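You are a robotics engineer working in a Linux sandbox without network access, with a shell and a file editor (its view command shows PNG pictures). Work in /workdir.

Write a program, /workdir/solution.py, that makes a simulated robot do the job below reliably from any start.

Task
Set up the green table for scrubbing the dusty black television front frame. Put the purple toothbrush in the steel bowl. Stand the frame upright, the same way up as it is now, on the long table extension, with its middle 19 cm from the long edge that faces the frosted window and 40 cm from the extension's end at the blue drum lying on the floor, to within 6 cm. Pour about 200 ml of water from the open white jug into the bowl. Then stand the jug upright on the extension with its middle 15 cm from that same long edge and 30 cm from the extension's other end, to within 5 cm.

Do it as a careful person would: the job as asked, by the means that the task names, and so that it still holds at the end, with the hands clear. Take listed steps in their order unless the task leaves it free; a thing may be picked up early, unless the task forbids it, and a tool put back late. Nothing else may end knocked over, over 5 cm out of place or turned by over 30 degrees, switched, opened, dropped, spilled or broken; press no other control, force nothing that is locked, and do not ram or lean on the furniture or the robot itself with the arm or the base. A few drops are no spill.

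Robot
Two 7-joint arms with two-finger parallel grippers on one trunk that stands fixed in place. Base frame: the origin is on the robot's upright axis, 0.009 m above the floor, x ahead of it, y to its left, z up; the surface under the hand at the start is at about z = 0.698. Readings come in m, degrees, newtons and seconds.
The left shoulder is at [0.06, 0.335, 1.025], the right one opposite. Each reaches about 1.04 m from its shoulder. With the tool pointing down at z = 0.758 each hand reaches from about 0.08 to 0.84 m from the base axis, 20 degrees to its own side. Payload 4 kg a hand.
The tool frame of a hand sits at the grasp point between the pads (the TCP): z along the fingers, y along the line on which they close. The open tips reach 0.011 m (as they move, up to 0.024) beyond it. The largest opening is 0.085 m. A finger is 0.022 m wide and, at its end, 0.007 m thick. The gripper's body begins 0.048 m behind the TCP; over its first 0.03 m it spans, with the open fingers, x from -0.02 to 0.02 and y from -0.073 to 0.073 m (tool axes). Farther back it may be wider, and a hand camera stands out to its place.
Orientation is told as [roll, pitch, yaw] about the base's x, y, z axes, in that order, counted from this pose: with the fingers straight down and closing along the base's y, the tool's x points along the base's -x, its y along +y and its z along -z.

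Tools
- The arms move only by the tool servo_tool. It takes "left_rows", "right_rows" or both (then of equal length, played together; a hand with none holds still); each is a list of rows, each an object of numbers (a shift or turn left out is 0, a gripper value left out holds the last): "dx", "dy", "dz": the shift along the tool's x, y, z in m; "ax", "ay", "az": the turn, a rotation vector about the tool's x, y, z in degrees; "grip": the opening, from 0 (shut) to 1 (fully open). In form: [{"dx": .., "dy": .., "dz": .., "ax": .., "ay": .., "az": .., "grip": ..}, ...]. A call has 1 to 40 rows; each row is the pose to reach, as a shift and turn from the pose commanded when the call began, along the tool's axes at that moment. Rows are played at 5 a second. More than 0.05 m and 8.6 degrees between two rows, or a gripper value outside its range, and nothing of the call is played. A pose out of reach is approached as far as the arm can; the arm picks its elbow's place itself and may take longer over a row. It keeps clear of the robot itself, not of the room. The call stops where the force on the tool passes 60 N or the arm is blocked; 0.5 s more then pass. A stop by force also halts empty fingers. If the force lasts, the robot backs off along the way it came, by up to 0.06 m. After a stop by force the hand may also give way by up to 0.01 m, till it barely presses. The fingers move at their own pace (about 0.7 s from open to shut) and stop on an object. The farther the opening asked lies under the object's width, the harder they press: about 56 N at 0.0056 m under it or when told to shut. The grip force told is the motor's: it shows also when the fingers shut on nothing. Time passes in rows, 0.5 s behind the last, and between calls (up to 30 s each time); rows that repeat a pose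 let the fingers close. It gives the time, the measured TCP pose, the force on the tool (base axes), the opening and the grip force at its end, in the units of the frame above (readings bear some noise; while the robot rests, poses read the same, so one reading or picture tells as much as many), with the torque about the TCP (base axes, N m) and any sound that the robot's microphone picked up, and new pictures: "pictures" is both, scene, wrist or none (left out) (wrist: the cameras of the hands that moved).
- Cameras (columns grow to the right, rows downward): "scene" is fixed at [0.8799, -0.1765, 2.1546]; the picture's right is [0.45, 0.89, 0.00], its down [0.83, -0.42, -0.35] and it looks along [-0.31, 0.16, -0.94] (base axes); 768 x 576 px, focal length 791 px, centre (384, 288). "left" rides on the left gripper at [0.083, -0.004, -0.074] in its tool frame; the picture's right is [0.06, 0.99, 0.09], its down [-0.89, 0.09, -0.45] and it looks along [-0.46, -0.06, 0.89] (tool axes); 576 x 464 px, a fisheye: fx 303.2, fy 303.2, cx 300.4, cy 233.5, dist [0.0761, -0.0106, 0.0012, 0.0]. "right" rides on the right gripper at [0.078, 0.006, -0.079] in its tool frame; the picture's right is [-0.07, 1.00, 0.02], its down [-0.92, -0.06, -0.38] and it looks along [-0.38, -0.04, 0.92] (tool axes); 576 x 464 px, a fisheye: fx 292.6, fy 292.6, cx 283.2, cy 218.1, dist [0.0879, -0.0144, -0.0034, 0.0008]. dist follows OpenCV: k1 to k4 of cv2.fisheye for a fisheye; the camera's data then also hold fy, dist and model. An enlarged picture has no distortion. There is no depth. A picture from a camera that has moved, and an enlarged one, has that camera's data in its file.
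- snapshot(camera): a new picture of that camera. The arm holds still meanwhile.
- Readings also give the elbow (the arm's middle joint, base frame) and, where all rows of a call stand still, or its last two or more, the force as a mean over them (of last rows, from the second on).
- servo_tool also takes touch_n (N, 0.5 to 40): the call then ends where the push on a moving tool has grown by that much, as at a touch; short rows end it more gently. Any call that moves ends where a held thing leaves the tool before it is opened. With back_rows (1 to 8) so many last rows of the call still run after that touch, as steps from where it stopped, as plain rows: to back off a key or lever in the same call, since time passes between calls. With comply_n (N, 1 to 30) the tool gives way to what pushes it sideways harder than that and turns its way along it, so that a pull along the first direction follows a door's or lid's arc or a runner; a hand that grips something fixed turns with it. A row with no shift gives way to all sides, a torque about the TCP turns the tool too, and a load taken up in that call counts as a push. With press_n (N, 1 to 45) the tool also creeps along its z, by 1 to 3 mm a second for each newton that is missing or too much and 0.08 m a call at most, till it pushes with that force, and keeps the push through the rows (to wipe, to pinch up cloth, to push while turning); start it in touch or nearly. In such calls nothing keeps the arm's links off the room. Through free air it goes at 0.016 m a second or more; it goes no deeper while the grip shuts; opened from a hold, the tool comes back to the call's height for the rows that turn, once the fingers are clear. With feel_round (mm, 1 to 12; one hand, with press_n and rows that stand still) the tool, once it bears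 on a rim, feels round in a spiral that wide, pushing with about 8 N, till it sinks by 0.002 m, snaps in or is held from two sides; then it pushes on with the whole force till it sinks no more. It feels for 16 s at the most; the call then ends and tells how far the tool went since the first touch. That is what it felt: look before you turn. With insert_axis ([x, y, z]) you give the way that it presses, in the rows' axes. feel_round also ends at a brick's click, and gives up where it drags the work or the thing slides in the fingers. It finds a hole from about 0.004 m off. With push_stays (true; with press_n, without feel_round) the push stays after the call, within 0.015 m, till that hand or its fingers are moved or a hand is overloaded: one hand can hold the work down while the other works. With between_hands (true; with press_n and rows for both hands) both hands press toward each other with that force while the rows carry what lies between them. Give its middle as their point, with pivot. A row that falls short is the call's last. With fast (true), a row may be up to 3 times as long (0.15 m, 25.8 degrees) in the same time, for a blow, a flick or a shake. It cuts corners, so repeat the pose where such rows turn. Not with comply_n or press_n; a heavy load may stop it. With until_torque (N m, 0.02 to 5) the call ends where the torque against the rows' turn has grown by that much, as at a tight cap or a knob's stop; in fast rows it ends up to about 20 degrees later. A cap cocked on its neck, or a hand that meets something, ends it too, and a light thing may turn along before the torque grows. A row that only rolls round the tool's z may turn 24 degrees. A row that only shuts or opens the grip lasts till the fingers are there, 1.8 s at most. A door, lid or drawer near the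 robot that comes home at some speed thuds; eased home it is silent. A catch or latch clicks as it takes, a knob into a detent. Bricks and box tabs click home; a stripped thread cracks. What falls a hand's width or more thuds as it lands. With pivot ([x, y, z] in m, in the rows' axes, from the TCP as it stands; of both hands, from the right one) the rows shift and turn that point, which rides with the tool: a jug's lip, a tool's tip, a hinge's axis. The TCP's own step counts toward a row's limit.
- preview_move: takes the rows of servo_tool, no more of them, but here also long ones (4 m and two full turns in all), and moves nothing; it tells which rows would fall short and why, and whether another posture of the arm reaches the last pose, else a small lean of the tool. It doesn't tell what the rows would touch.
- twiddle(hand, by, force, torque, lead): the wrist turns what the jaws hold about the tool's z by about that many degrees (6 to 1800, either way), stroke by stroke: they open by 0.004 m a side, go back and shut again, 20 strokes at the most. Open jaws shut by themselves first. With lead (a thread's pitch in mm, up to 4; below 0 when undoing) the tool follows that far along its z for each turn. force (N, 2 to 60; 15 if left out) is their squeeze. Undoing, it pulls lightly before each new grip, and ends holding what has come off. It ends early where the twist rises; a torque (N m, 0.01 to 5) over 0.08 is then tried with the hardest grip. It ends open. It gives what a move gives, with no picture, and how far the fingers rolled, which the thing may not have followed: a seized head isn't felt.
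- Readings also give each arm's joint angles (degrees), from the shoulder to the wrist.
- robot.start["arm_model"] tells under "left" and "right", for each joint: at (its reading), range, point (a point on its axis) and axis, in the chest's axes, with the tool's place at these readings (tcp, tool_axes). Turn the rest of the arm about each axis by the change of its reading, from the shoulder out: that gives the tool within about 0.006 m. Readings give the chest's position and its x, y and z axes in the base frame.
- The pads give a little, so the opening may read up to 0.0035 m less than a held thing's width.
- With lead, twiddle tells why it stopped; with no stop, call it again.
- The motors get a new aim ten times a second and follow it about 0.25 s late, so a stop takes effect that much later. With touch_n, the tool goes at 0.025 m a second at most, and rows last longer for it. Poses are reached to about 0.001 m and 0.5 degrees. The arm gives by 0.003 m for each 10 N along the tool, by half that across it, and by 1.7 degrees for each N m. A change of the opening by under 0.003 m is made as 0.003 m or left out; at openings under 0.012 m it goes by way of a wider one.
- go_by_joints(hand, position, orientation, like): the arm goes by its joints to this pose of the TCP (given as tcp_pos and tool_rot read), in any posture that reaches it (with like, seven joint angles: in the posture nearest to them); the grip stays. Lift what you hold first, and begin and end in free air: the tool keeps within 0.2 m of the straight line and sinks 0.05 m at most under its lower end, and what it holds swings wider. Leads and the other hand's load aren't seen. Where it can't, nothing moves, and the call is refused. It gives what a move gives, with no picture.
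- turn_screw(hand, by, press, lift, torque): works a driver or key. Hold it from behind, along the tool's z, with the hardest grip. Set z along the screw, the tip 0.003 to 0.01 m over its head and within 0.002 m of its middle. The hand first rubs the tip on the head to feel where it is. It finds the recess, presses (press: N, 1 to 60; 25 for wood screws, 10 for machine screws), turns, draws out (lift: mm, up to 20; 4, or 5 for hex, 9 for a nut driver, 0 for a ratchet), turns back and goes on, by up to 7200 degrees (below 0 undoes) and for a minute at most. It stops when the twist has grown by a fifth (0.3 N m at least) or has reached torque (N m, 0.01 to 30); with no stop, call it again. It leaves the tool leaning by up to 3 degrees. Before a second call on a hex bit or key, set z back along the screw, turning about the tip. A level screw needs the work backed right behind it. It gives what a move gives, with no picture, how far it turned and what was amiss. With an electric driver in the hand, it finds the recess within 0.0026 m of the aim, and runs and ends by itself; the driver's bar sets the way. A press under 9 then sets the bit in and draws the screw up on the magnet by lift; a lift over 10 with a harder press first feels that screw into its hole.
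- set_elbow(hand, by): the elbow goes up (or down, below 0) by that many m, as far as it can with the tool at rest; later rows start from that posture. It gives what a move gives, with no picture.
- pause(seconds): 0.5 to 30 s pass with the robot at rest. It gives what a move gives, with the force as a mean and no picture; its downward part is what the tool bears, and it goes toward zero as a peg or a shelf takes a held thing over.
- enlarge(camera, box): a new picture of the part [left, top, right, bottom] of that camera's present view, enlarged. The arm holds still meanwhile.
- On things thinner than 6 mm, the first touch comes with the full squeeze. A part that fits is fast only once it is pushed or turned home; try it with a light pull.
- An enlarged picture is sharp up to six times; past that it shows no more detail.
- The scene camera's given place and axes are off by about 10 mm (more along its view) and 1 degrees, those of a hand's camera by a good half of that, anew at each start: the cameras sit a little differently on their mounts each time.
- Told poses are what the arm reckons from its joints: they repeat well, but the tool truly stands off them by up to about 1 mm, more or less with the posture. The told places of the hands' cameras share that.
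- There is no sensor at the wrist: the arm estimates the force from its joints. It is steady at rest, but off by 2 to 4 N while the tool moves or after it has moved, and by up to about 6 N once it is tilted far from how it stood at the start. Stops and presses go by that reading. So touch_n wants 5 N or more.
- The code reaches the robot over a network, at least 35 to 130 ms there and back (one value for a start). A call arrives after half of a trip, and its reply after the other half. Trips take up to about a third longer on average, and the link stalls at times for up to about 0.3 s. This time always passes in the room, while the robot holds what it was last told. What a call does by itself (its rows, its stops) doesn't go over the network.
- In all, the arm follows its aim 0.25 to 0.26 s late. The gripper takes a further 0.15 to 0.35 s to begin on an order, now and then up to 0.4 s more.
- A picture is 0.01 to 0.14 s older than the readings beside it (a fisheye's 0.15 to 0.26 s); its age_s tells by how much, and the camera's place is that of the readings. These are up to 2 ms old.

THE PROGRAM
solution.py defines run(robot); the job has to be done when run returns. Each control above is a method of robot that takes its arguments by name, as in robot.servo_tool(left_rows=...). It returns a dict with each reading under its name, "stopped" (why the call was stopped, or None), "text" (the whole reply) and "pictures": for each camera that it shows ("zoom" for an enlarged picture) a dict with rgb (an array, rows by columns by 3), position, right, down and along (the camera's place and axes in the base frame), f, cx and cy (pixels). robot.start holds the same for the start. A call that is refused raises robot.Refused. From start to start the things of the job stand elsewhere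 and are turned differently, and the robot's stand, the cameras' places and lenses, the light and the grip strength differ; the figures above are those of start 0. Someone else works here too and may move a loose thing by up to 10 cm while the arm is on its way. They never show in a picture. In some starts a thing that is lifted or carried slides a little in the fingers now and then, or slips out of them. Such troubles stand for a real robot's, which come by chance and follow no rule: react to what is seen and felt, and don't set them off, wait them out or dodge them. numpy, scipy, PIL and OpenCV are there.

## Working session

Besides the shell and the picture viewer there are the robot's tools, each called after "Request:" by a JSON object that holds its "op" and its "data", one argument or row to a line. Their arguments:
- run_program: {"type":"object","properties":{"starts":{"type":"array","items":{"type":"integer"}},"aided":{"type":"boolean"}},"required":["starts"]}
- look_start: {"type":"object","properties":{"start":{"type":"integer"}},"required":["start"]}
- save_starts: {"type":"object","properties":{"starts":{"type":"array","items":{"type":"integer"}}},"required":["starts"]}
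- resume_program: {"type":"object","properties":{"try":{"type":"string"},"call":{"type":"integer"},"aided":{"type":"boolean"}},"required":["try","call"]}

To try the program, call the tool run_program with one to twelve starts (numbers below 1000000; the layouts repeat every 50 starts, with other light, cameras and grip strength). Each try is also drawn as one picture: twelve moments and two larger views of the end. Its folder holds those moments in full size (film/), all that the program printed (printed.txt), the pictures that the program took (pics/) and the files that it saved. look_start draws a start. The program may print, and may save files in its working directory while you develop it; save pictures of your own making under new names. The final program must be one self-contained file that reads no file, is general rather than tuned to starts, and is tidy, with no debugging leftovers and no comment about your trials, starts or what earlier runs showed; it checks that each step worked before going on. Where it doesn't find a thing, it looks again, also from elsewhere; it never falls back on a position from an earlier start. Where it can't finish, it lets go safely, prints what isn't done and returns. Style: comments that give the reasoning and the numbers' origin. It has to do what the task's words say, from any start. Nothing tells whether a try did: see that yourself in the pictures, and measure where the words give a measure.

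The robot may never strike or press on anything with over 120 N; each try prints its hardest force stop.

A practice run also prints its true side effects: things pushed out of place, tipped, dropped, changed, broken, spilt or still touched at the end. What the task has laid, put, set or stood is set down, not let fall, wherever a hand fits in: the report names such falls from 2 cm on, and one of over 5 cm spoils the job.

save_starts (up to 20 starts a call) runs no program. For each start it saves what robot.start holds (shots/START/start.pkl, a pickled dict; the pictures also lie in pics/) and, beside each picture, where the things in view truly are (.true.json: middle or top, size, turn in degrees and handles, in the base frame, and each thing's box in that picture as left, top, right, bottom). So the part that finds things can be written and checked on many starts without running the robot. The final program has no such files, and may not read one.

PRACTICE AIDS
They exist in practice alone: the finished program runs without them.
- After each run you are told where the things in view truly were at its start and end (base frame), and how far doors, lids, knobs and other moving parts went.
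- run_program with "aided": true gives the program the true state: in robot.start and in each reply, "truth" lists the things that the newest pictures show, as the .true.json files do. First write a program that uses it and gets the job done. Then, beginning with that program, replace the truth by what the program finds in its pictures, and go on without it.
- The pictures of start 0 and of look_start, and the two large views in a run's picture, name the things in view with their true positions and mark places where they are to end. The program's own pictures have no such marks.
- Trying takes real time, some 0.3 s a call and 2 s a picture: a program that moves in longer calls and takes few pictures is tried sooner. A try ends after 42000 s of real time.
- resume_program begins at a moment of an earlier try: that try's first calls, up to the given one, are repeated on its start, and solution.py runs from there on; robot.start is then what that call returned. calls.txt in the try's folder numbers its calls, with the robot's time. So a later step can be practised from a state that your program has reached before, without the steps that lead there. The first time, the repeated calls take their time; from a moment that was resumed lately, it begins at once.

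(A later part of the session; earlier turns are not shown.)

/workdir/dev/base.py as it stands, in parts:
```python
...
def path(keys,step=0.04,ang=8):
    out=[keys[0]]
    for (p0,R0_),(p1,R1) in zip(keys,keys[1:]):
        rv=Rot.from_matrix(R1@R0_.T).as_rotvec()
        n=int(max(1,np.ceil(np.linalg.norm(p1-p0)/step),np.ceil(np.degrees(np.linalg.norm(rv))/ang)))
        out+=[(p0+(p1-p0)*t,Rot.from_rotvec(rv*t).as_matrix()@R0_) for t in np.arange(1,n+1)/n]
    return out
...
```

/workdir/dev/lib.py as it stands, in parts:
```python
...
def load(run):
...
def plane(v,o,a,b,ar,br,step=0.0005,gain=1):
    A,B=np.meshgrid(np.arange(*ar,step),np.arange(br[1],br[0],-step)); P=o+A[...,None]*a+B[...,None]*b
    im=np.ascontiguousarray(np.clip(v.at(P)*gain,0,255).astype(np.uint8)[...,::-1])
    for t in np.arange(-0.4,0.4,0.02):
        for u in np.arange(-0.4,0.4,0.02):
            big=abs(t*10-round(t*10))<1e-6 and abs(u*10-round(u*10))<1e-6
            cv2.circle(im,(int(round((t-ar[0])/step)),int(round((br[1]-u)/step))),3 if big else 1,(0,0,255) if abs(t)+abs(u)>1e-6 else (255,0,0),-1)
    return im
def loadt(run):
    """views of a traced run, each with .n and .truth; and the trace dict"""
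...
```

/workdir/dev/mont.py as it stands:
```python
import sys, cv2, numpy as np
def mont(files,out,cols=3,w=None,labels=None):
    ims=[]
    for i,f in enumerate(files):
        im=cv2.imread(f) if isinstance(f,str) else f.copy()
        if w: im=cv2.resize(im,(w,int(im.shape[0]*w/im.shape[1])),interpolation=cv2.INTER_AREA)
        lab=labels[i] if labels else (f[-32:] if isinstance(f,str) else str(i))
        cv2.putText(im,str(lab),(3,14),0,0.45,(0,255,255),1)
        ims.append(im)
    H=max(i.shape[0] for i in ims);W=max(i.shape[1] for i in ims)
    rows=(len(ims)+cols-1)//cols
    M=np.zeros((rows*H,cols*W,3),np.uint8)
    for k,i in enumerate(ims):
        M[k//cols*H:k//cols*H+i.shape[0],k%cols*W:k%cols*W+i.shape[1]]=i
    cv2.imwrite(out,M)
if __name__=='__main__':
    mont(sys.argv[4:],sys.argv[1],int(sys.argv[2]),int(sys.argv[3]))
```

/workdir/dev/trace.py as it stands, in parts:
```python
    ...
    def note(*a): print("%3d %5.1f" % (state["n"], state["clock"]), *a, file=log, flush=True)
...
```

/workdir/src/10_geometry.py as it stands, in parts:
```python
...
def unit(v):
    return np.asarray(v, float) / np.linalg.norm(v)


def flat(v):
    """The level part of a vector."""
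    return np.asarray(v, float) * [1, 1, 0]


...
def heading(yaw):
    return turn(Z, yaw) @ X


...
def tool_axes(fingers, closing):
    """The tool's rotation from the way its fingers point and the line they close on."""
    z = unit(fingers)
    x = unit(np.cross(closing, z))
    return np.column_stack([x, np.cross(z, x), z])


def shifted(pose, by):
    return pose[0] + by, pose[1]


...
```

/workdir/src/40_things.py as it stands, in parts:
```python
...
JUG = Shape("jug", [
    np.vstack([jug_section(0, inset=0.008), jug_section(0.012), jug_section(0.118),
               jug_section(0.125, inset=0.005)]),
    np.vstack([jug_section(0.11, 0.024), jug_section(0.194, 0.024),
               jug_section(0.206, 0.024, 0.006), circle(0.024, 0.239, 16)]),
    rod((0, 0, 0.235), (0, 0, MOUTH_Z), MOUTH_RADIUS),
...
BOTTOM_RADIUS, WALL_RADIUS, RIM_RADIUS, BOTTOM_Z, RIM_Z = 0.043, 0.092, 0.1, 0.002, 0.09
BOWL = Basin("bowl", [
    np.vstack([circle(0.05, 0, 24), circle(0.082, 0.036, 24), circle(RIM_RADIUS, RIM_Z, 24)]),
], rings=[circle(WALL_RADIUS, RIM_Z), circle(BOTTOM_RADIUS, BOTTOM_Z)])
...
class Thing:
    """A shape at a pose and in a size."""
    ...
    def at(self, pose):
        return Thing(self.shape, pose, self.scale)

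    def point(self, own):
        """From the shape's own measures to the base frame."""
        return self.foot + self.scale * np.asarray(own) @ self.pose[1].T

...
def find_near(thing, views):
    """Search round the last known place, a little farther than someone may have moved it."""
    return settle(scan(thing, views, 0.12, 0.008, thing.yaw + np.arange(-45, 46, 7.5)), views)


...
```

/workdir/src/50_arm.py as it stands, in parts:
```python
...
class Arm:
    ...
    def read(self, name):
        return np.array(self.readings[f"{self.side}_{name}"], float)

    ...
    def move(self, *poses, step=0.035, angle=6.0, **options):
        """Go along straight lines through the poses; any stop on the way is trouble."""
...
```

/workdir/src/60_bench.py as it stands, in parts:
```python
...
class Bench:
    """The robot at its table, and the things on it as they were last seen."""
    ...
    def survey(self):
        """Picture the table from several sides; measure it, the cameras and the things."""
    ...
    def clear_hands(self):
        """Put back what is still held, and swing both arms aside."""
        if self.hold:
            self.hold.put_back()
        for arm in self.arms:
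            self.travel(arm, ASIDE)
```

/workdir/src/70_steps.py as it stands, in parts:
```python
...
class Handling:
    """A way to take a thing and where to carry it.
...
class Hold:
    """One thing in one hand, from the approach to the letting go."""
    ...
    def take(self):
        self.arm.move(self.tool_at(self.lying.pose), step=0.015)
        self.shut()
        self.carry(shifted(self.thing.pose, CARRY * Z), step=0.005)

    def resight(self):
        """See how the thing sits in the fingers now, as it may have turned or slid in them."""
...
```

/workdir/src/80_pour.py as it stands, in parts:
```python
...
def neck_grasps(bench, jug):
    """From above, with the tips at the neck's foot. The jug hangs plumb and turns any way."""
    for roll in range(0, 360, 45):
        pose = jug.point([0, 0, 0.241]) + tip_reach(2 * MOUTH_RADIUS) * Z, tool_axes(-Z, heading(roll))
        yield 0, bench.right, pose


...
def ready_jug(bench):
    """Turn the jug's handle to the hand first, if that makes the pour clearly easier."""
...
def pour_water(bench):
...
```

View /workdir/runs/016_start26/film.png

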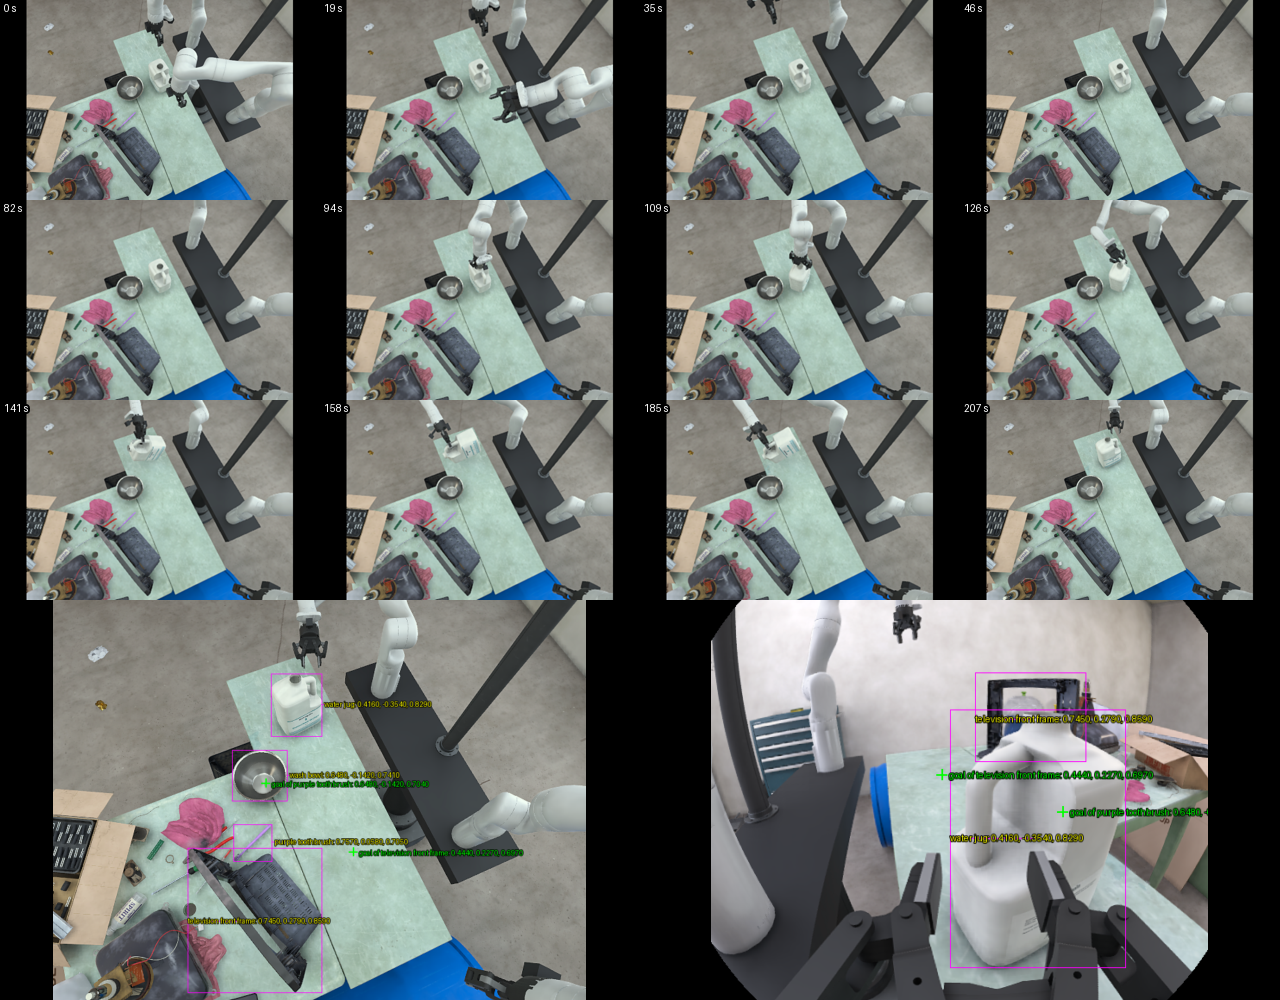

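```bash
cd /workdir
cat > /tmp/t.py <<'E'
import re,pickle,numpy as np,sys
sys.path.insert(0,'dev'); from flow import rests
for r in ['015_start%d'%s for s in (7,0,1,15)]+['016_start%d'%s for s in (11,19,26)]:
    L=open(f'runs/{r}/log.txt').read().splitlines(); out=[]
    for i,l in enumerate(L[:-6]):
        if ' servo ' in l and ' pause ' in L[i+1]:
            f=lambda l:float(re.search(r'F \[(.*?)\]',l).group(1).split(',')[2])
            m=[float(L[i+k].split()[5]) for k in (2,4,6)]
            out.append('%3.0f:%3.0f,%3.0f |'%((m[0]-f(l))/.00981,(m[1]-m[0])/.00981,(m[2]-m[1])/.00981))
    print(r[9:].rjust(2),*out)
D=pickle.load(open('runs/015_start7/trace.pkl','rb')); print(D['views'][-1]['truth']['bowl'],D['views'][-1]['truth']['jug']); print(D['views'][-8]['o'].keys())
E
python3 /tmp/t.py; cat dev/x_weigh.py | head -30; ls runs/013_start2 runs/012_start2
```

```text
 7 -127:-25,  0 | -89:-11,  0 | -14:  4,  2 |   7: 61, 43 |
 0  30: -2,  1 |   1:  0,  1 |  -4:  0,  2 |  12: 47, 33 |  23:  3,  5 |   6:  7,  9 |
 1  42: 39,  0 | 126:-15, -1 |  10: -2, -3 |  19: 22, 16 |  -1: 19, 16 |
15  36: -1,  2 | -21:  1,  1 |  19:  2, -2 |  99: 42, 31 |  19:  5,  7 | -10: 10,  7 |
11 -61: 27,  4 |  23:  4,  3 | -99: 20, 13 |  -7:  8,  9 |  27:  6,  3 |
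19 -27: -5, -2 | -14: -5,  1 |   9: -1,  1 | -22:  1, -1 |  10: 10,  8 |  15: 20, 13 |   2: 32, 55 |
26  10: 40,  3 |  80: 11, -1 | -22: -2, -1 | -17:  7,  8 |  39: 20, 16 |  48: 15,  9 |
{'name': 'wash bowl', 'centre': [0.667, -0.095, 0.755], 'size': [0.197, 0.194, 0.089], 'yaw': 7.0, 'tilt': 0, 'foot_top_z': [0.711, 0.8], 'n': 164} {'name': 'water jug', 'centre': [0.472, -0.329, 0.843], 'size': [0.168, 0.116, 0.264], 'yaw': -154.0, 'tilt': 0, 'foot_top_z': [0.711, 0.975], 'handles': [[0.41, -0.358, 0.879]], 'n': 164}
dict_keys(['stopped', 'clock', 'left_tcp_pos', 'left_tool_rot', 'left_ft_force', 'left_moment', 'left_gripper_width', 'left_gripper_force', 'left_joint angles', 'left_elbow', 'right_tcp_pos', 'right_tool_rot', 'right_ft_force', 'right_moment', 'right_gripper_width', 'right_gripper_force', 'right_joint angles', 'right_elbow', "right joints allow a turn about the tool's z of", 'chest position', 'chest axes'])


def run(robot):
    import pickle
    bench = Bench(robot); arm = bench.right; data = []
    def f(tag, s=0.5):
        arm.call("pause", seconds=s); data.append((tag, bench.readings["clock"], arm.posture, np.r_[arm.read("ft_force"), arm.read("moment")]))
    for _ in range(100): f('rest')
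    for k in range(48):
        d = (-1) ** (k // 3)
        arm.call("servo_tool", right_rows=[{"az": -2.0 * d, "dy": 0.002 * d, "dx": 0.001 * d}]); f('m%d' % (k % 6), 1.5)
    for k in range(24):
        d = (-1) ** (k // 3)
        arm.call("servo_tool", right_rows=[{"az": -2.0 * d}]); f('r%d' % (k % 6), 1.5)
    pickle.dump(data, open('data.pkl', 'wb'))
    print(bench.readings['text'])
runs/012_start2:
calls.txt
film
film.png
log.txt
printed.txt
solution.py
trace.pkl

runs/013_start2:
calls.txt
data.pkl
film
film.png
log.txt
printed.txt
solution.py
trace.pkl
```

```bash
cd /workdir && cat > /tmp/t.py <<'E'
exec(open('dev/lib.py').read())
V,D=loadt('016_start26'); ims=[]
K={k['n']:k for k in D['views']}
for v in V:
    if v.camera=='right' and v.n in (52,59):
        pose,sc=K[v.n+(7 if v.n==52 else 4)]['things']['jug'] if 0 else K[v.n]['things']['jug']; t=Thing(JUG,pose,sc)
        if v.n==52: t,m=find_near(t,[u for u in V if u.n in (51,52,53)])
        a=unit(np.cross(flat(v.position-t.foot),Z))
        ims.append(plane(v,t.foot,a*t.scale,Z*t.scale,(-0.07,0.07),(0.18,0.28),0.00025,0.9))
mont(ims,'/tmp/a.png',2)
E
rm -f /tmp/a.png; python3 /tmp/t.py; grep -h -B1 -A2 'servo r 3 .* w 0.04[0-3]' runs/01[56]_start*/log.txt | sed 's/  */ /g' | cut -c1-85
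```

```text
 88 182.6 servo r 6 [0.401, -0.1549, 0.9787] F [0.7, 0.4, 0.4] w 0.0853 0.0 [-23 49 -
 89 185.1 servo r 3 [0.4016, -0.1549, 0.9807] F [-0.2, 2.1, 1.2] w 0.0421 56.1 [-22 4
 90 186.8 servo r 6 [0.4014, -0.1552, 1.0046] F [-0.3, -0.5, -9.9] w 0.0421 55.0 [-23
 90 186.8 WAY 0.51 right [-23. 48. -97. 98. 47. 89. 103.]
--
 88 181.4 servo r 7 [0.2939, -0.1452, 0.9866] F [0.8, 0.0, 2.9] w 0.0851 0.0 [ -22 46
 89 183.7 servo r 3 [0.2942, -0.145, 0.9881] F [1.5, 0.7, 4.2] w 0.0411 91.5 [ -23 46
 90 185.3 servo r 5 [0.2943, -0.1452, 1.0123] F [0.6, -1.3, -5.8] w 0.0411 91.4 [ -24
 90 185.3 WAY 1.44 right [ -24. 44. -109. 110. 41. 88. 41.]
--
 91 182.8 servo r 7 [0.3975, -0.1666, 0.9714] F [1.1, -0.1, -0.8] w 0.0848 0.1 [ -6 1
 92 185.5 servo r 3 [0.397, -0.1662, 0.9724] F [0.3, 1.7, 2.7] w 0.0413 47.9 [ -6 19 
 93 187.3 servo r 6 [0.3967, -0.1665, 0.9963] F [0.3, 1.1, -11.4] w 0.0413 48.0 [ -6 
 93 187.3 WAY 0.12 right [ -6. 16. -41. 101. 12. 66. 52.]
--
 40 90.5 servo r 7 [0.3716, -0.1299, 0.9646] F [-2.0, 0.7, 0.2] w 0.0851 0.1 [-101 -2
 41 92.5 servo r 3 [0.3713, -0.1299, 0.9651] F [-1.0, 0.5, -0.4] w 0.0419 51.8 [-100 
 42 94.3 servo r 6 [0.3715, -0.1304, 0.9897] F [-0.8, -0.8, -7.2] w 0.0408 53.9 [ -99
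 42 94.3 WAY 0.42 right [ -99. -25. -108. 102. -25. 71. -2.]
--
 39 86.8 servo r 7 [0.3982, -0.1425, 0.9794] F [-1.2, -0.4, 0.7] w 0.0853 0.1 [ -4 20
 40 89.0 servo r 3 [0.398, -0.143, 0.9808] F [0.3, -1.1, 1.4] w 0.0418 77.4 [ -4 20 -
 41 90.8 servo r 6 [0.3977, -0.1425, 1.0045] F [-0.6, -0.7, -12.7] w 0.0418 77.0 [ -4
 41 90.8 WAY 0.13 right [ -4. 18. -44. 98. 13. 69. 48.]
--
 39 90.5 servo r 6 [0.4172, -0.2474, 1.0023] F [-0.9, 0.0, 0.8] w 0.0853 0.0 [-40 29 
 40 92.7 servo r 3 [0.4166, -0.2479, 1.0025] F [-0.8, -2.9, 0.8] w 0.0423 82.9 [-40 2
 41 94.8 servo r 6 [0.417, -0.2477, 1.0275] F [-0.5, 0.6, -0.3] w 0.0 34.9 [-41 28 -8
 41 94.8 TROUBLE the right arm stopped: stopped in row 6 (right hand): the held thing
--
 39 91.7 servo r 7 [0.4184, -0.1321, 0.957] F [-0.8, -0.4, 2.5] w 0.0853 0.0 [ -3 26 
 40 94.1 servo r 3 [0.4189, -0.1324, 0.9573] F [-0.3, 0.8, 0.8] w 0.0428 53.5 [ -3 26
 41 95.9 servo r 6 [0.4188, -0.1321, 0.9822] F [-1.1, -1.7, -11.2] w 0.041 44.0 [ -4 
 41 95.9 WAY 0.36 right [ -4. 24. -46. 97. 18. 67. 44.]
```

View /tmp/a.png

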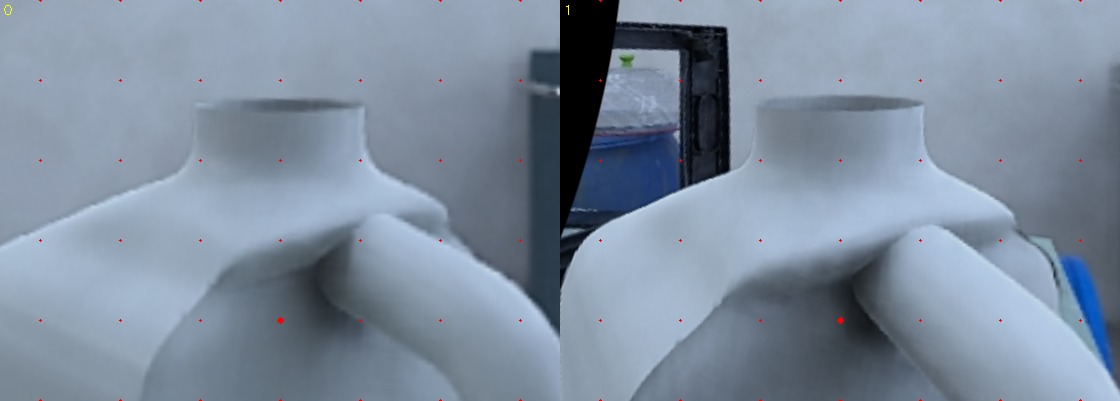

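```bash
cd /workdir && sed -i 's/jug.point(\[0, 0, 0.241\])/jug.point([0, 0, 0.238])/' src/80_pour.py && cat > dev/x_scale.py <<'E'


def run(robot):
    bench = Bench(robot); bench.survey()
    for _ in range(3):
        try:
            ready_jug(bench); break
        except Trouble as t:
            print(t); bench.clear_hands()
    bench.clear_hands()
    bowl = bench.things[BOWL]; left = bench.left
    def grasps(bench, bowl):
        for b in (80, 90, 100):
            for flip in (1,):
                f = -unit(Z + 0.25 * heading(b)); R = tool_axes(f, heading(b))
                if R[0, 0] < 0: R = tool_axes(f, -heading(b))
                yield abs(b - 80) / 50, left, (bowl.foot + bowl.scale * (0.091 * heading(b) + 0.082 * Z), R)
    def routes(bench, bowl):
        yield 0, [shifted(bowl.pose, 0.02 * Z)]
    hold = Hold(bench, Handling(BOWL, grasps, routes, 0.04, (-1, 0.03))); hold.take(); bench.hold = None
    hold.resight(); up = hold.thing
    note("BOWL", up.foot, up.pose[1][:, 2], "lowest", up.point(BOWL.corners)[:, 2].min() - bench.z)
    bench.things[BOWL] = bowl.at((up.point([0, 0, RIM_Z]) - RIM_Z * Z + 0.005 * Z, np.eye(3)))
    real, travel = bench.spot, bench.travel
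    bench.spot = lambda shape, views, anywhere=False: shape is BOWL or real(shape, views, anywhere)
    bench.travel = lambda arm, q: arm is left or travel(arm, q)
    call = bench.right.call
    def logged(control, **kw):
        r = call(control, **kw)
        note("LL", control, bench.readings["clock"], left.read("ft_force")[2], left.read("mean force")[2] if control == "pause" else "nan", *bench.right.read("ft_force"), *bench.right.read("moment"))
        return r
    bench.right.call = logged
    class Stop(Exception): pass
    retrace = Hold.retrace
    def retrace_(self, mark, **k):
        self.arm.move(*map(self.tool_at, self.trail[-2:-12:-1]), **k)
        for _ in range(2): self.arm.call("pause", seconds=0.5)
        raise Stop
    Hold.retrace = retrace_
    globals()["ready_jug"] = lambda b: None
    try: pour_water(bench)
    except Stop: pass
    print("estimate", bench.poured)
E
./b dev/x_scale.py
```

```text
1670 solution.py
```

Request:
{"op": "run_program", "data": {
  "starts": [11,19,24,10],
  "aided": true
}}

```text
start 11: the program ran to its end; ended at 223 s after 124 calls; force stops 0; side effects: water jug tipped; wash bowl was pushed out of place; wash bowl is still touched; water jug is still touched; picture: runs/017_start11/film.png
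truly, at the start (base frame, m): purple toothbrush middle [0.761, 0.128, 0.713], turned 29.0 degrees; wash bowl middle [0.624, -0.065, 0.75], turned -85.0 degrees; television front frame middle [0.731, 0.346, 0.867], turned -66.0 degrees; table extension top [0.458, 0.027, 0.706], turned -85.0 degrees; water jug middle [0.373, -0.13, 0.837], turned 78.0 degrees
truly, at the end (base frame, m): purple toothbrush middle [0.761, 0.128, 0.713], turned 29.0 degrees; wash bowl middle [0.618, -0.069, 0.776], turned -88.0 degrees; television front frame middle [0.731, 0.346, 0.867], turned -66.0 degrees; table extension top [0.458, 0.027, 0.706], turned -85.0 degrees; water jug middle [0.467, -0.097, 0.936], turned -156.0 degrees; steel scriber middle [0.855, 0.059, 0.708], turned 26.0 degrees; small red screwdriver middle [0.915, 0.185, 0.712], turned 37.0 degrees; red pliers middle [0.921, 0.104, 0.712], turned 18.0 degrees; pliers handle middle [0.923, 0.082, 0.712], turned to 0.1 degrees (shut 0.0, open 32.0); pink rag middle [0.926, 0.007, 0.715], its own corners [[0.866, 0.068, 0.711], [0.895, -0.086, 0.706], [1.074, -0.011, 0.706], [0.985, 0.087, 0.707]], 77% lying open; green screwdriver middle [1.017, 0.17, 0.718], turned 14.0 degrees; steel neck clamp middle [1.056, 0.097, 0.708], turned -65.0 degrees
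truly, parts that move: television channel up key slides from 0 (shut) to 1 (open) mm: -0 at the start, -0 to -0 on the way, -0 at the end; pliers handle turns from 0 (shut) to 32 (open) degrees: 0.1 at the start, 0.1 to 0.1 on the way, 0.1 at the end; television volume up key slides from 0 (shut) to 1 (open) mm: -0 at the start, -0 to -0 on the way, -0 at the end; television volume down key slides from 0 (shut) to 1 (open) mm: -0 at the start, -0 to -0 on the way, -0 at the end
estimate 203.53271280680377

start 19: the program ran to its end; ended at 237 s after 141 calls; force stops 0; side effects: water jug tipped; wash bowl was pushed out of place; wash bowl is still touched; water jug is still touched; picture: runs/017_start19/film.png
truly, at the start (base frame, m): purple toothbrush middle [0.776, 0.088, 0.724], turned 30.0 degrees; wash bowl middle [0.628, -0.125, 0.761], turned 22.0 degrees; television front frame middle [0.743, 0.31, 0.881], turned -65.0 degrees; table extension top [0.469, -0.02, 0.716], turned -84.0 degrees; water jug middle [0.398, -0.142, 0.85], turned -88.0 degrees
truly, at the end (base frame, m): purple toothbrush middle [0.776, 0.088, 0.724], turned 30.0 degrees; wash bowl middle [0.624, -0.135, 0.787], turned 22.0 degrees; television front frame middle [0.743, 0.31, 0.881], turned -65.0 degrees; table extension top [0.469, -0.02, 0.716], turned -84.0 degrees; water jug middle [0.474, -0.162, 0.954], turned -160.0 degrees; steel scriber middle [0.874, 0.019, 0.719], turned 27.0 degrees; small red screwdriver middle [0.933, 0.148, 0.722], turned 38.0 degrees; red pliers middle [0.94, 0.065, 0.722], turned 19.0 degrees; pliers handle middle [0.942, 0.043, 0.723], turned to 0.1 degrees (shut 0.0, open 32.0); pink rag middle [0.946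, -0.034, 0.726], its own corners [[0.884, 0.028, 0.722], [0.916, -0.129, 0.717], [1.098, -0.05, 0.717], [1.006, 0.049, 0.717]], 77% lying open; green screwdriver middle [1.037, 0.134, 0.729], turned 14.0 degrees; white offcut of wire middle [1.046, -0.139, 0.717]
truly, parts that move: pliers handle turns from 0 (shut) to 32 (open) degrees: 0.1 at the start, 0.1 to 0.1 on the way, 0.1 at the end; television channel up key slides from 0 (shut) to 2 (open) mm: -0 at the start, -0 to -0 on the way, -0 at the end; television channel down key slides from 0 (shut) to 2 (open) mm: -0 at the start, -0 to -0 on the way, -0 at the end; television volume up key slides from 0 (shut) to 2 (open) mm: -0 at the start, -0 to -0 on the way, -0 at the end; television volume down key slides from 0 (shut) to 2 (open) mm: -0 at the start, -0 to -0 on the way, -0 at the end; television menu key slides from 0 (shut) to 2 (open) mm: -0 at the start, -0 to -0 on the way, -0 at the end
the right arm stopped: stopped in row 5 (right hand): the held thing left the tool; the commanded pose is now the measured one
estimate 197.38526707617348

start 24: the program ran to its end; ended at 215 s after 123 calls; force stops 0; side effects: water jug tipped; wash bowl was pushed out of place; wash bowl is still touched; water jug is still touched; picture: runs/017_start24/film.png
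truly, at the start (base frame, m): purple toothbrush middle [0.783, 0.082, 0.741], turned 28.0 degrees; wash bowl middle [0.628, -0.129, 0.779], turned -177.0 degrees; television front frame middle [0.755, 0.309, 0.901], turned -67.0 degrees; table extension top [0.467, -0.019, 0.733], turned -85.0 degrees; water jug middle [0.417, -0.248, 0.87], turned -82.0 degrees
truly, at the end (base frame, m): purple toothbrush middle [0.783, 0.082, 0.741], turned 28.0 degrees; wash bowl middle [0.629, -0.135, 0.806], turned -175.0 degrees; television front frame middle [0.755, 0.309, 0.901], turned -67.0 degrees; table extension top [0.467, -0.019, 0.733], turned -85.0 degrees; water jug middle [0.47, -0.137, 0.976], turned -170.0 degrees; steel scriber middle [0.881, 0.01, 0.736], turned 25.0 degrees; small red screwdriver middle [0.944, 0.14, 0.74], turned 36.0 degrees; red pliers middle [0.95, 0.055, 0.74], turned 17.0 degrees; pliers handle middle [0.951, 0.032, 0.74], turned to 0.1 degrees (shut 0.0, open 32.0); white offcut of wire middle [0.937, -0.159, 0.737]; pink rag middle [0.954, -0.046, 0.744], its own corners [[0.891, 0.018, 0.739], [0.92, -0.143, 0.734], [1.108, -0.068, 0.734], [1.015, 0.035, 0.734]], 77% lying open; green screwdriver middle [1.051, 0.123, 0.746], turned 13.0 degrees
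truly, parts that move: television channel down key slides from 0 (shut) to 2 (open) mm: -0 at the start, -0 to -0 on the way, -0 at the end; television channel up key slides from 0 (shut) to 2 (open) mm: -0 at the start, -0 to -0 on the way, -0 at the end; pliers handle turns from 0 (shut) to 32 (open) degrees: 0.1 at the start, 0.1 to 0.1 on the way, 0.1 at the end
estimate 198.36827384313614

start 10: the program ran to its end; ended at 272 s after 149 calls; force stops 0; side effects: water jug tipped; wash bowl was pushed out of place; wash bowl is still touched; water jug is still touched; picture: runs/017_start10/film.png
truly, at the start (base frame, m): purple toothbrush middle [0.731, 0.068, 0.732], turned 26.0 degrees; wash bowl middle [0.544, -0.142, 0.769], turned -176.0 degrees; television front frame middle [0.715, 0.292, 0.889], turned -70.0 degrees; table extension top [0.416, -0.015, 0.724], turned -88.0 degrees; water jug middle [0.307, -0.243, 0.858], turned -74.0 degrees
truly, at the end (base frame, m): purple toothbrush middle [0.731, 0.068, 0.732], turned 26.0 degrees; wash bowl middle [0.548, -0.145, 0.795], turned -171.0 degrees; television front frame middle [0.715, 0.292, 0.889], turned -70.0 degrees; table extension top [0.416, -0.015, 0.724], turned -88.0 degrees; water jug middle [0.403, -0.199, 0.963], turned -145.0 degrees; steel scriber middle [0.823, -0.008, 0.727], turned 22.0 degrees; small red screwdriver middle [0.892, 0.117, 0.73], turned 33.0 degrees; red pliers middle [0.893, 0.033, 0.73], turned 14.0 degrees; pliers handle middle [0.893, 0.011, 0.731], turned to 0.1 degrees (shut 0.0, open 32.0); pink rag middle [0.891, -0.066, 0.734], its own corners [[0.833, 0.0, 0.73], [0.854, -0.159, 0.725], [1.041, -0.095, 0.725],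 [0.956, 0.01, 0.725]], 77% lying open; green screwdriver middle [0.995, 0.095, 0.737], turned 10.0 degrees; television channel up key middle [0.789, 0.277, 0.748], slid to -0.0 (shut 0.0, open 0.002); television channel down key middle [0.783, 0.295, 0.748], slid to -0.0 (shut 0.0, open 0.002)
truly, parts that move: pliers handle turns from 0 (shut) to 32 (open) degrees: 0.1 at the start, 0.1 to 0.1 on the way, 0.1 at the end; television channel up key slides from 0 (shut) to 2 (open) mm: -0 at the start, -0 to -0 on the way, -0 at the end; television channel down key slides from 0 (shut) to 2 (open) mm: -0 at the start, -0 to -0 on the way, -0 at the end
the right arm stopped: stopped in row 11 (right hand): the held thing left the tool; the commanded pose is now the measured one
estimate 196.7593384171638
```

```bash
cd /workdir; cat > dev/scale.py <<'E'
import numpy as np,sys
np.set_printoptions(linewidth=250,suppress=True)
def steps(r):
    out=[]; L=open(f'/workdir/runs/{r}/log.txt').read().splitlines()
    for i,l in enumerate(L):
        w=l.split()
        if len(w)>3 and w[2]=='LL':
            if w[3]!='pause': out.append(dict(t=float(w[4]),l0=float(w[5]),r0=float(w[9]),p=[],est=None))
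            else: out[-1]['p'].append((float(w[4]),float(w[6]),float(w[5]),float(L[i+1].split()[5]) if ' FF ' in L[i+1] else np.nan,float(w[9])))
        if len(w)>3 and w[2]=='POURED': out[-1]['est']=float(w[-1])
    return [s for s in out if s['p']]
if __name__=='__main__':
  for r in sys.argv[1:]:
    S=steps(r); z=S[0]['p'][0][1]; print(r); ml=lambda v:np.nan_to_num(np.round(v/.00981)).astype(int)
    for s in S:
        p=np.array(s['p']); print('  L',ml(np.array(z-s['l0'])),ml(z-p[:,1]),' Rmean',ml(p[:,3]-p[-1,3]),'Rend',ml(np.r_[s['r0'],p[:3,4]]-p[-1,3]),'est',s['est'] and round(s['est']))
E
python3 dev/scale.py 017_start{11,19,24,10};  grep -h -B1 -A4 'servo r 3 .* w 0.04[0-3]' runs/017_start*/log.txt | grep -v -e WAY -e TROUBLE | sed 's/  */ /g' | cut -c1-80
```

```text
017_start11
  L 7 [ 0  0 -1 -1 -3 -4]  Rmean [ 3 -1  2  2 -2  0] Rend [114 -18 -18   2] est 0.0
  L 7 [12 13 14 13 12 12]  Rmean [-7  4  7  5  5  0] Rend [-70  -9   1   1] est 13
  L -85 [-63 -50 -40 -32 -25 -18]  Rmean [-44 -32 -24 -13  -9   0] Rend [-74 -34 -23 -23] est 68
  L 38 [-22 -18 -10 -22 -13  -7]  Rmean [-66 -47 -31 -17  -8   0] Rend [-101  -50  -50  -19] est 167
  L 7 [ 4 12 18 23 28 31]  Rmean [-24 -16 -10  -6   0   0] Rend [-47 -37 -16 -27] est 204
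  L -44 [-42 -44]  Rmean [0 0] Rend [0 0 0] est None
017_start19
  L 2 [ 0 -1  1  3  2  2]  Rmean [10  1 -1 -2 -3  0] Rend [119 -23  -3   7] est 0.0
  L 43 [47 47 46 47 47 48]  Rmean [5 4 2 1 1 0] Rend [ -2  18  -2 -22] est 0.0
  L -18 [-15 -15 -14]  Rmean [0 2 0] Rend [-23  -3 -13  -3] est None
  L 12 [ 9 13 16 17 17 17]  Rmean [ 0  2 -1 -1  0  0] Rend [-2  8  8  8] est 5
  L 43 [ 62  76  88  95 103 110]  Rmean [-48 -36 -27 -14  -6   0] Rend [-109  -38  -68  -17] est 70
  L 84 [121 145 161 176 186 194 201 206]  Rmean [-95 -69 -51 -37 -27 -16  -5   0] Rend [-61 -92 -51 -41] est 197
  L 236 [228 228]  Rmean [0 0] Rend [0 0 0] est None
017_start24
  L 59 [ 0 -1  0  4  2  2]  Rmean [10  0  3  2  1  0] Rend [134   1   1   1] est 0.0
  L -43 [-49 -49 -47]  Rmean [2 1 0] Rend [-1  9 -1  9] est None
  L -73 [-82 -77 -78 -78]  Rmean [11  2  0  0] Rend [67  6 -4 -4] est None
  L -84 [-70 -62 -61 -57 -54 -56]  Rmean [-70 -14 -10  -6  -2   0] Rend [ -7 -17 -17  -7] est 32
  L -2 [24 45 62 77 88 97]  Rmean [-77 -55 -37 -21 -10   0] Rend [-83 -62 -52 -21] est 148
  L 49 [70 76 85 92 93 98]  Rmean [-39 -31 -22 -13  -6   0] Rend [-30 -30 -30 -19] est 198
  L 110 [106 107]  Rmean [0 0] Rend [0 0 0] est None
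017_start10
  L -3 [  0 -13 -16 -16]  Rmean [14 -1 -1  0] Rend [32 21  1 21] est None
  L -3 [-10 -10  -8]  Rmean [2 0 0] Rend [-25   5   5   5] est None
  L -3 [6 4 4 4]  Rmean [-6 -1  0  0] Rend [-36 -15  -5   5] est None
  L -23 [-18 -17 -17 -16]  Rmean [-1  2  1  0] Rend [ 38   7  17 -13] est None
  L -34 [-17  -6   3  10  19  25]  Rmean [-55 -39 -27 -17  -8   0] Rend [-63 -43 -22 -43] est 78
  L 58 [ 65  84  99 112 124 134]  Rmean [-62 -47 -33 -20  -8   0] Rend [-81 -70 -40 -30] est 163
  L 129 [133 141 148 157 160 167]  Rmean [-24 -17 -12  -5  -2   0] Rend [-31 -20 -20 -10] est 197
  L 180 [177 177]  Rmean [0 0] Rend [0 0 0] est None
 40 101.1 servo r 6 [0.3079, -0.2436, 0.9852] F [1.2, -1.5, -0.1] w 0.0853 0.1 [
 41 103.5 servo r 3 [0.3086, -0.242, 0.9901] F [-0.8, -3.6, 10.2] w 0.0408 81.8 
 42 105.2 servo r 5 [0.3082, -0.2436, 1.0101] F [-0.4, -1.4, -10.8] w 0.0408 81.
 43 108.3 servo r 20 [0.3202, -0.2915, 1.0163] F [0.5, -1.0, -0.4] w 0.0 71.0 [1
--
 61 142.6 servo r 7 [0.3284, -0.275, 0.9842] F [-0.9, -0.5, 1.3] w 0.0853 0.1 [1
 62 145.1 servo r 3 [0.3283, -0.2746, 0.9875] F [-1.3, -1.5, 8.9] w 0.0428 83.0 
 63 146.9 servo r 5 [0.3287, -0.2755, 1.0093] F [0.5, -1.7, -10.4] w 0.0415 72.0
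 64 150.4 servo r 14 [0.3478, -0.3242, 1.0126] F [0.5, -0.3, -10.3] w 0.0408 85.
 65 154.4 servo r 28 [0.348, -0.3237, 0.9907] F [0.2, -0.9, -9.1] w 0.0405 84.8 
--
 40 94.7 servo r 6 [0.3714, -0.1299, 0.9616] F [-1.0, 0.7, -0.9] w 0.0851 0.0 [-
 41 96.7 servo r 3 [0.3713, -0.1297, 0.9652] F [-3.9, -1.1, 5.7] w 0.0419 51.4 [
 42 98.5 servo r 6 [0.3715, -0.1303, 0.9875] F [-1.6, -0.2, -7.6] w 0.0408 53.3 
 43 105.5 servo r 32 [0.3945, -0.1291, 0.9895] F [-1.6, -0.8, -9.6] w 0.0408 52.
 44 109.5 servo r 28 [0.3945, -0.129, 0.9671] F [-1.3, -0.4, -4.4] w 0.0408 54.0
--
 38 89.6 servo r 6 [0.398, -0.1427, 0.9761] F [1.0, -0.4, 0.2] w 0.0853 0.1 [ -3
 39 91.8 servo r 3 [0.3981, -0.1423, 0.9808] F [0.3, 1.1, 6.4] w 0.0418 72.9 [ -
 40 93.7 servo r 6 [0.398, -0.1424, 1.0015] F [-0.8, -0.8, -12.7] w 0.0418 72.8 
 41 95.7 servo r 14 [0.4024, -0.1442, 1.0077] F [-0.7, -0.9, -0.9] w 0.0 58.8 [ 
--
 54 114.6 servo r 7 [0.392, -0.1437, 0.9762] F [-0.8, -0.7, 0.0] w 0.0853 0.0 [ 
 55 117.0 servo r 3 [0.3926, -0.1431, 0.9808] F [-0.6, 0.0, 7.4] w 0.0418 71.6 [
 56 118.9 servo r 6 [0.3915, -0.1437, 1.0015] F [0.4, 0.0, -12.1] w 0.0418 71.6 
 57 122.3 servo r 14 [0.4047, -0.1438, 1.0054] F [-1.1, -0.5, -12.2] w 0.0418 71
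 58 126.6 servo r 28 [0.4051, -0.1441, 0.9808] F [0.8, -0.4, -9.0] w 0.0418 71.4
--
 39 92.7 servo r 7 [0.4164, -0.2483, 0.9985] F [-1.9, 1.0, 1.2] w 0.0853 0.0 [-4
 40 94.9 servo r 3 [0.416, -0.248, 1.0005] F [-1.4, 1.8, 3.9] w 0.0423 84.7 [-38
 41 96.7 servo r 6 [0.4156, -0.2488, 1.024] F [-1.6, 2.1, -12.1] w 0.0423 84.2 [
 42 100.2 servo r 14 [0.4068, -0.2502, 1.0255] F [-1.2, 0.0, -10.4] w 0.0423 84.
 43 104.6 servo r 29 [0.4074, -0.2502, 1.0003] F [-0.8, 1.8, -9.1] w 0.0423 84.2
```

```bash
cd /workdir && ls && cat b && wc -l src/*.py
```

```text
__pycache__
b
dev
lg
pics
runs
shots
solution.py
src
start0
#!/bin/sh
cd /workdir
if [ "$1" = clean ]; then cat src/*.py > solution.py; else cat src/*.py "$@" dev/trace.py > solution.py; fi
python3 -m py_compile solution.py && wc -l solution.py
   90 src/10_geometry.py
  136 src/20_view.py
  139 src/30_table.py
  286 src/40_things.py
  175 src/50_arm.py
  213 src/60_bench.py
  259 src/70_steps.py
  232 src/80_pour.py
   37 src/90_run.py
 1567 total
```

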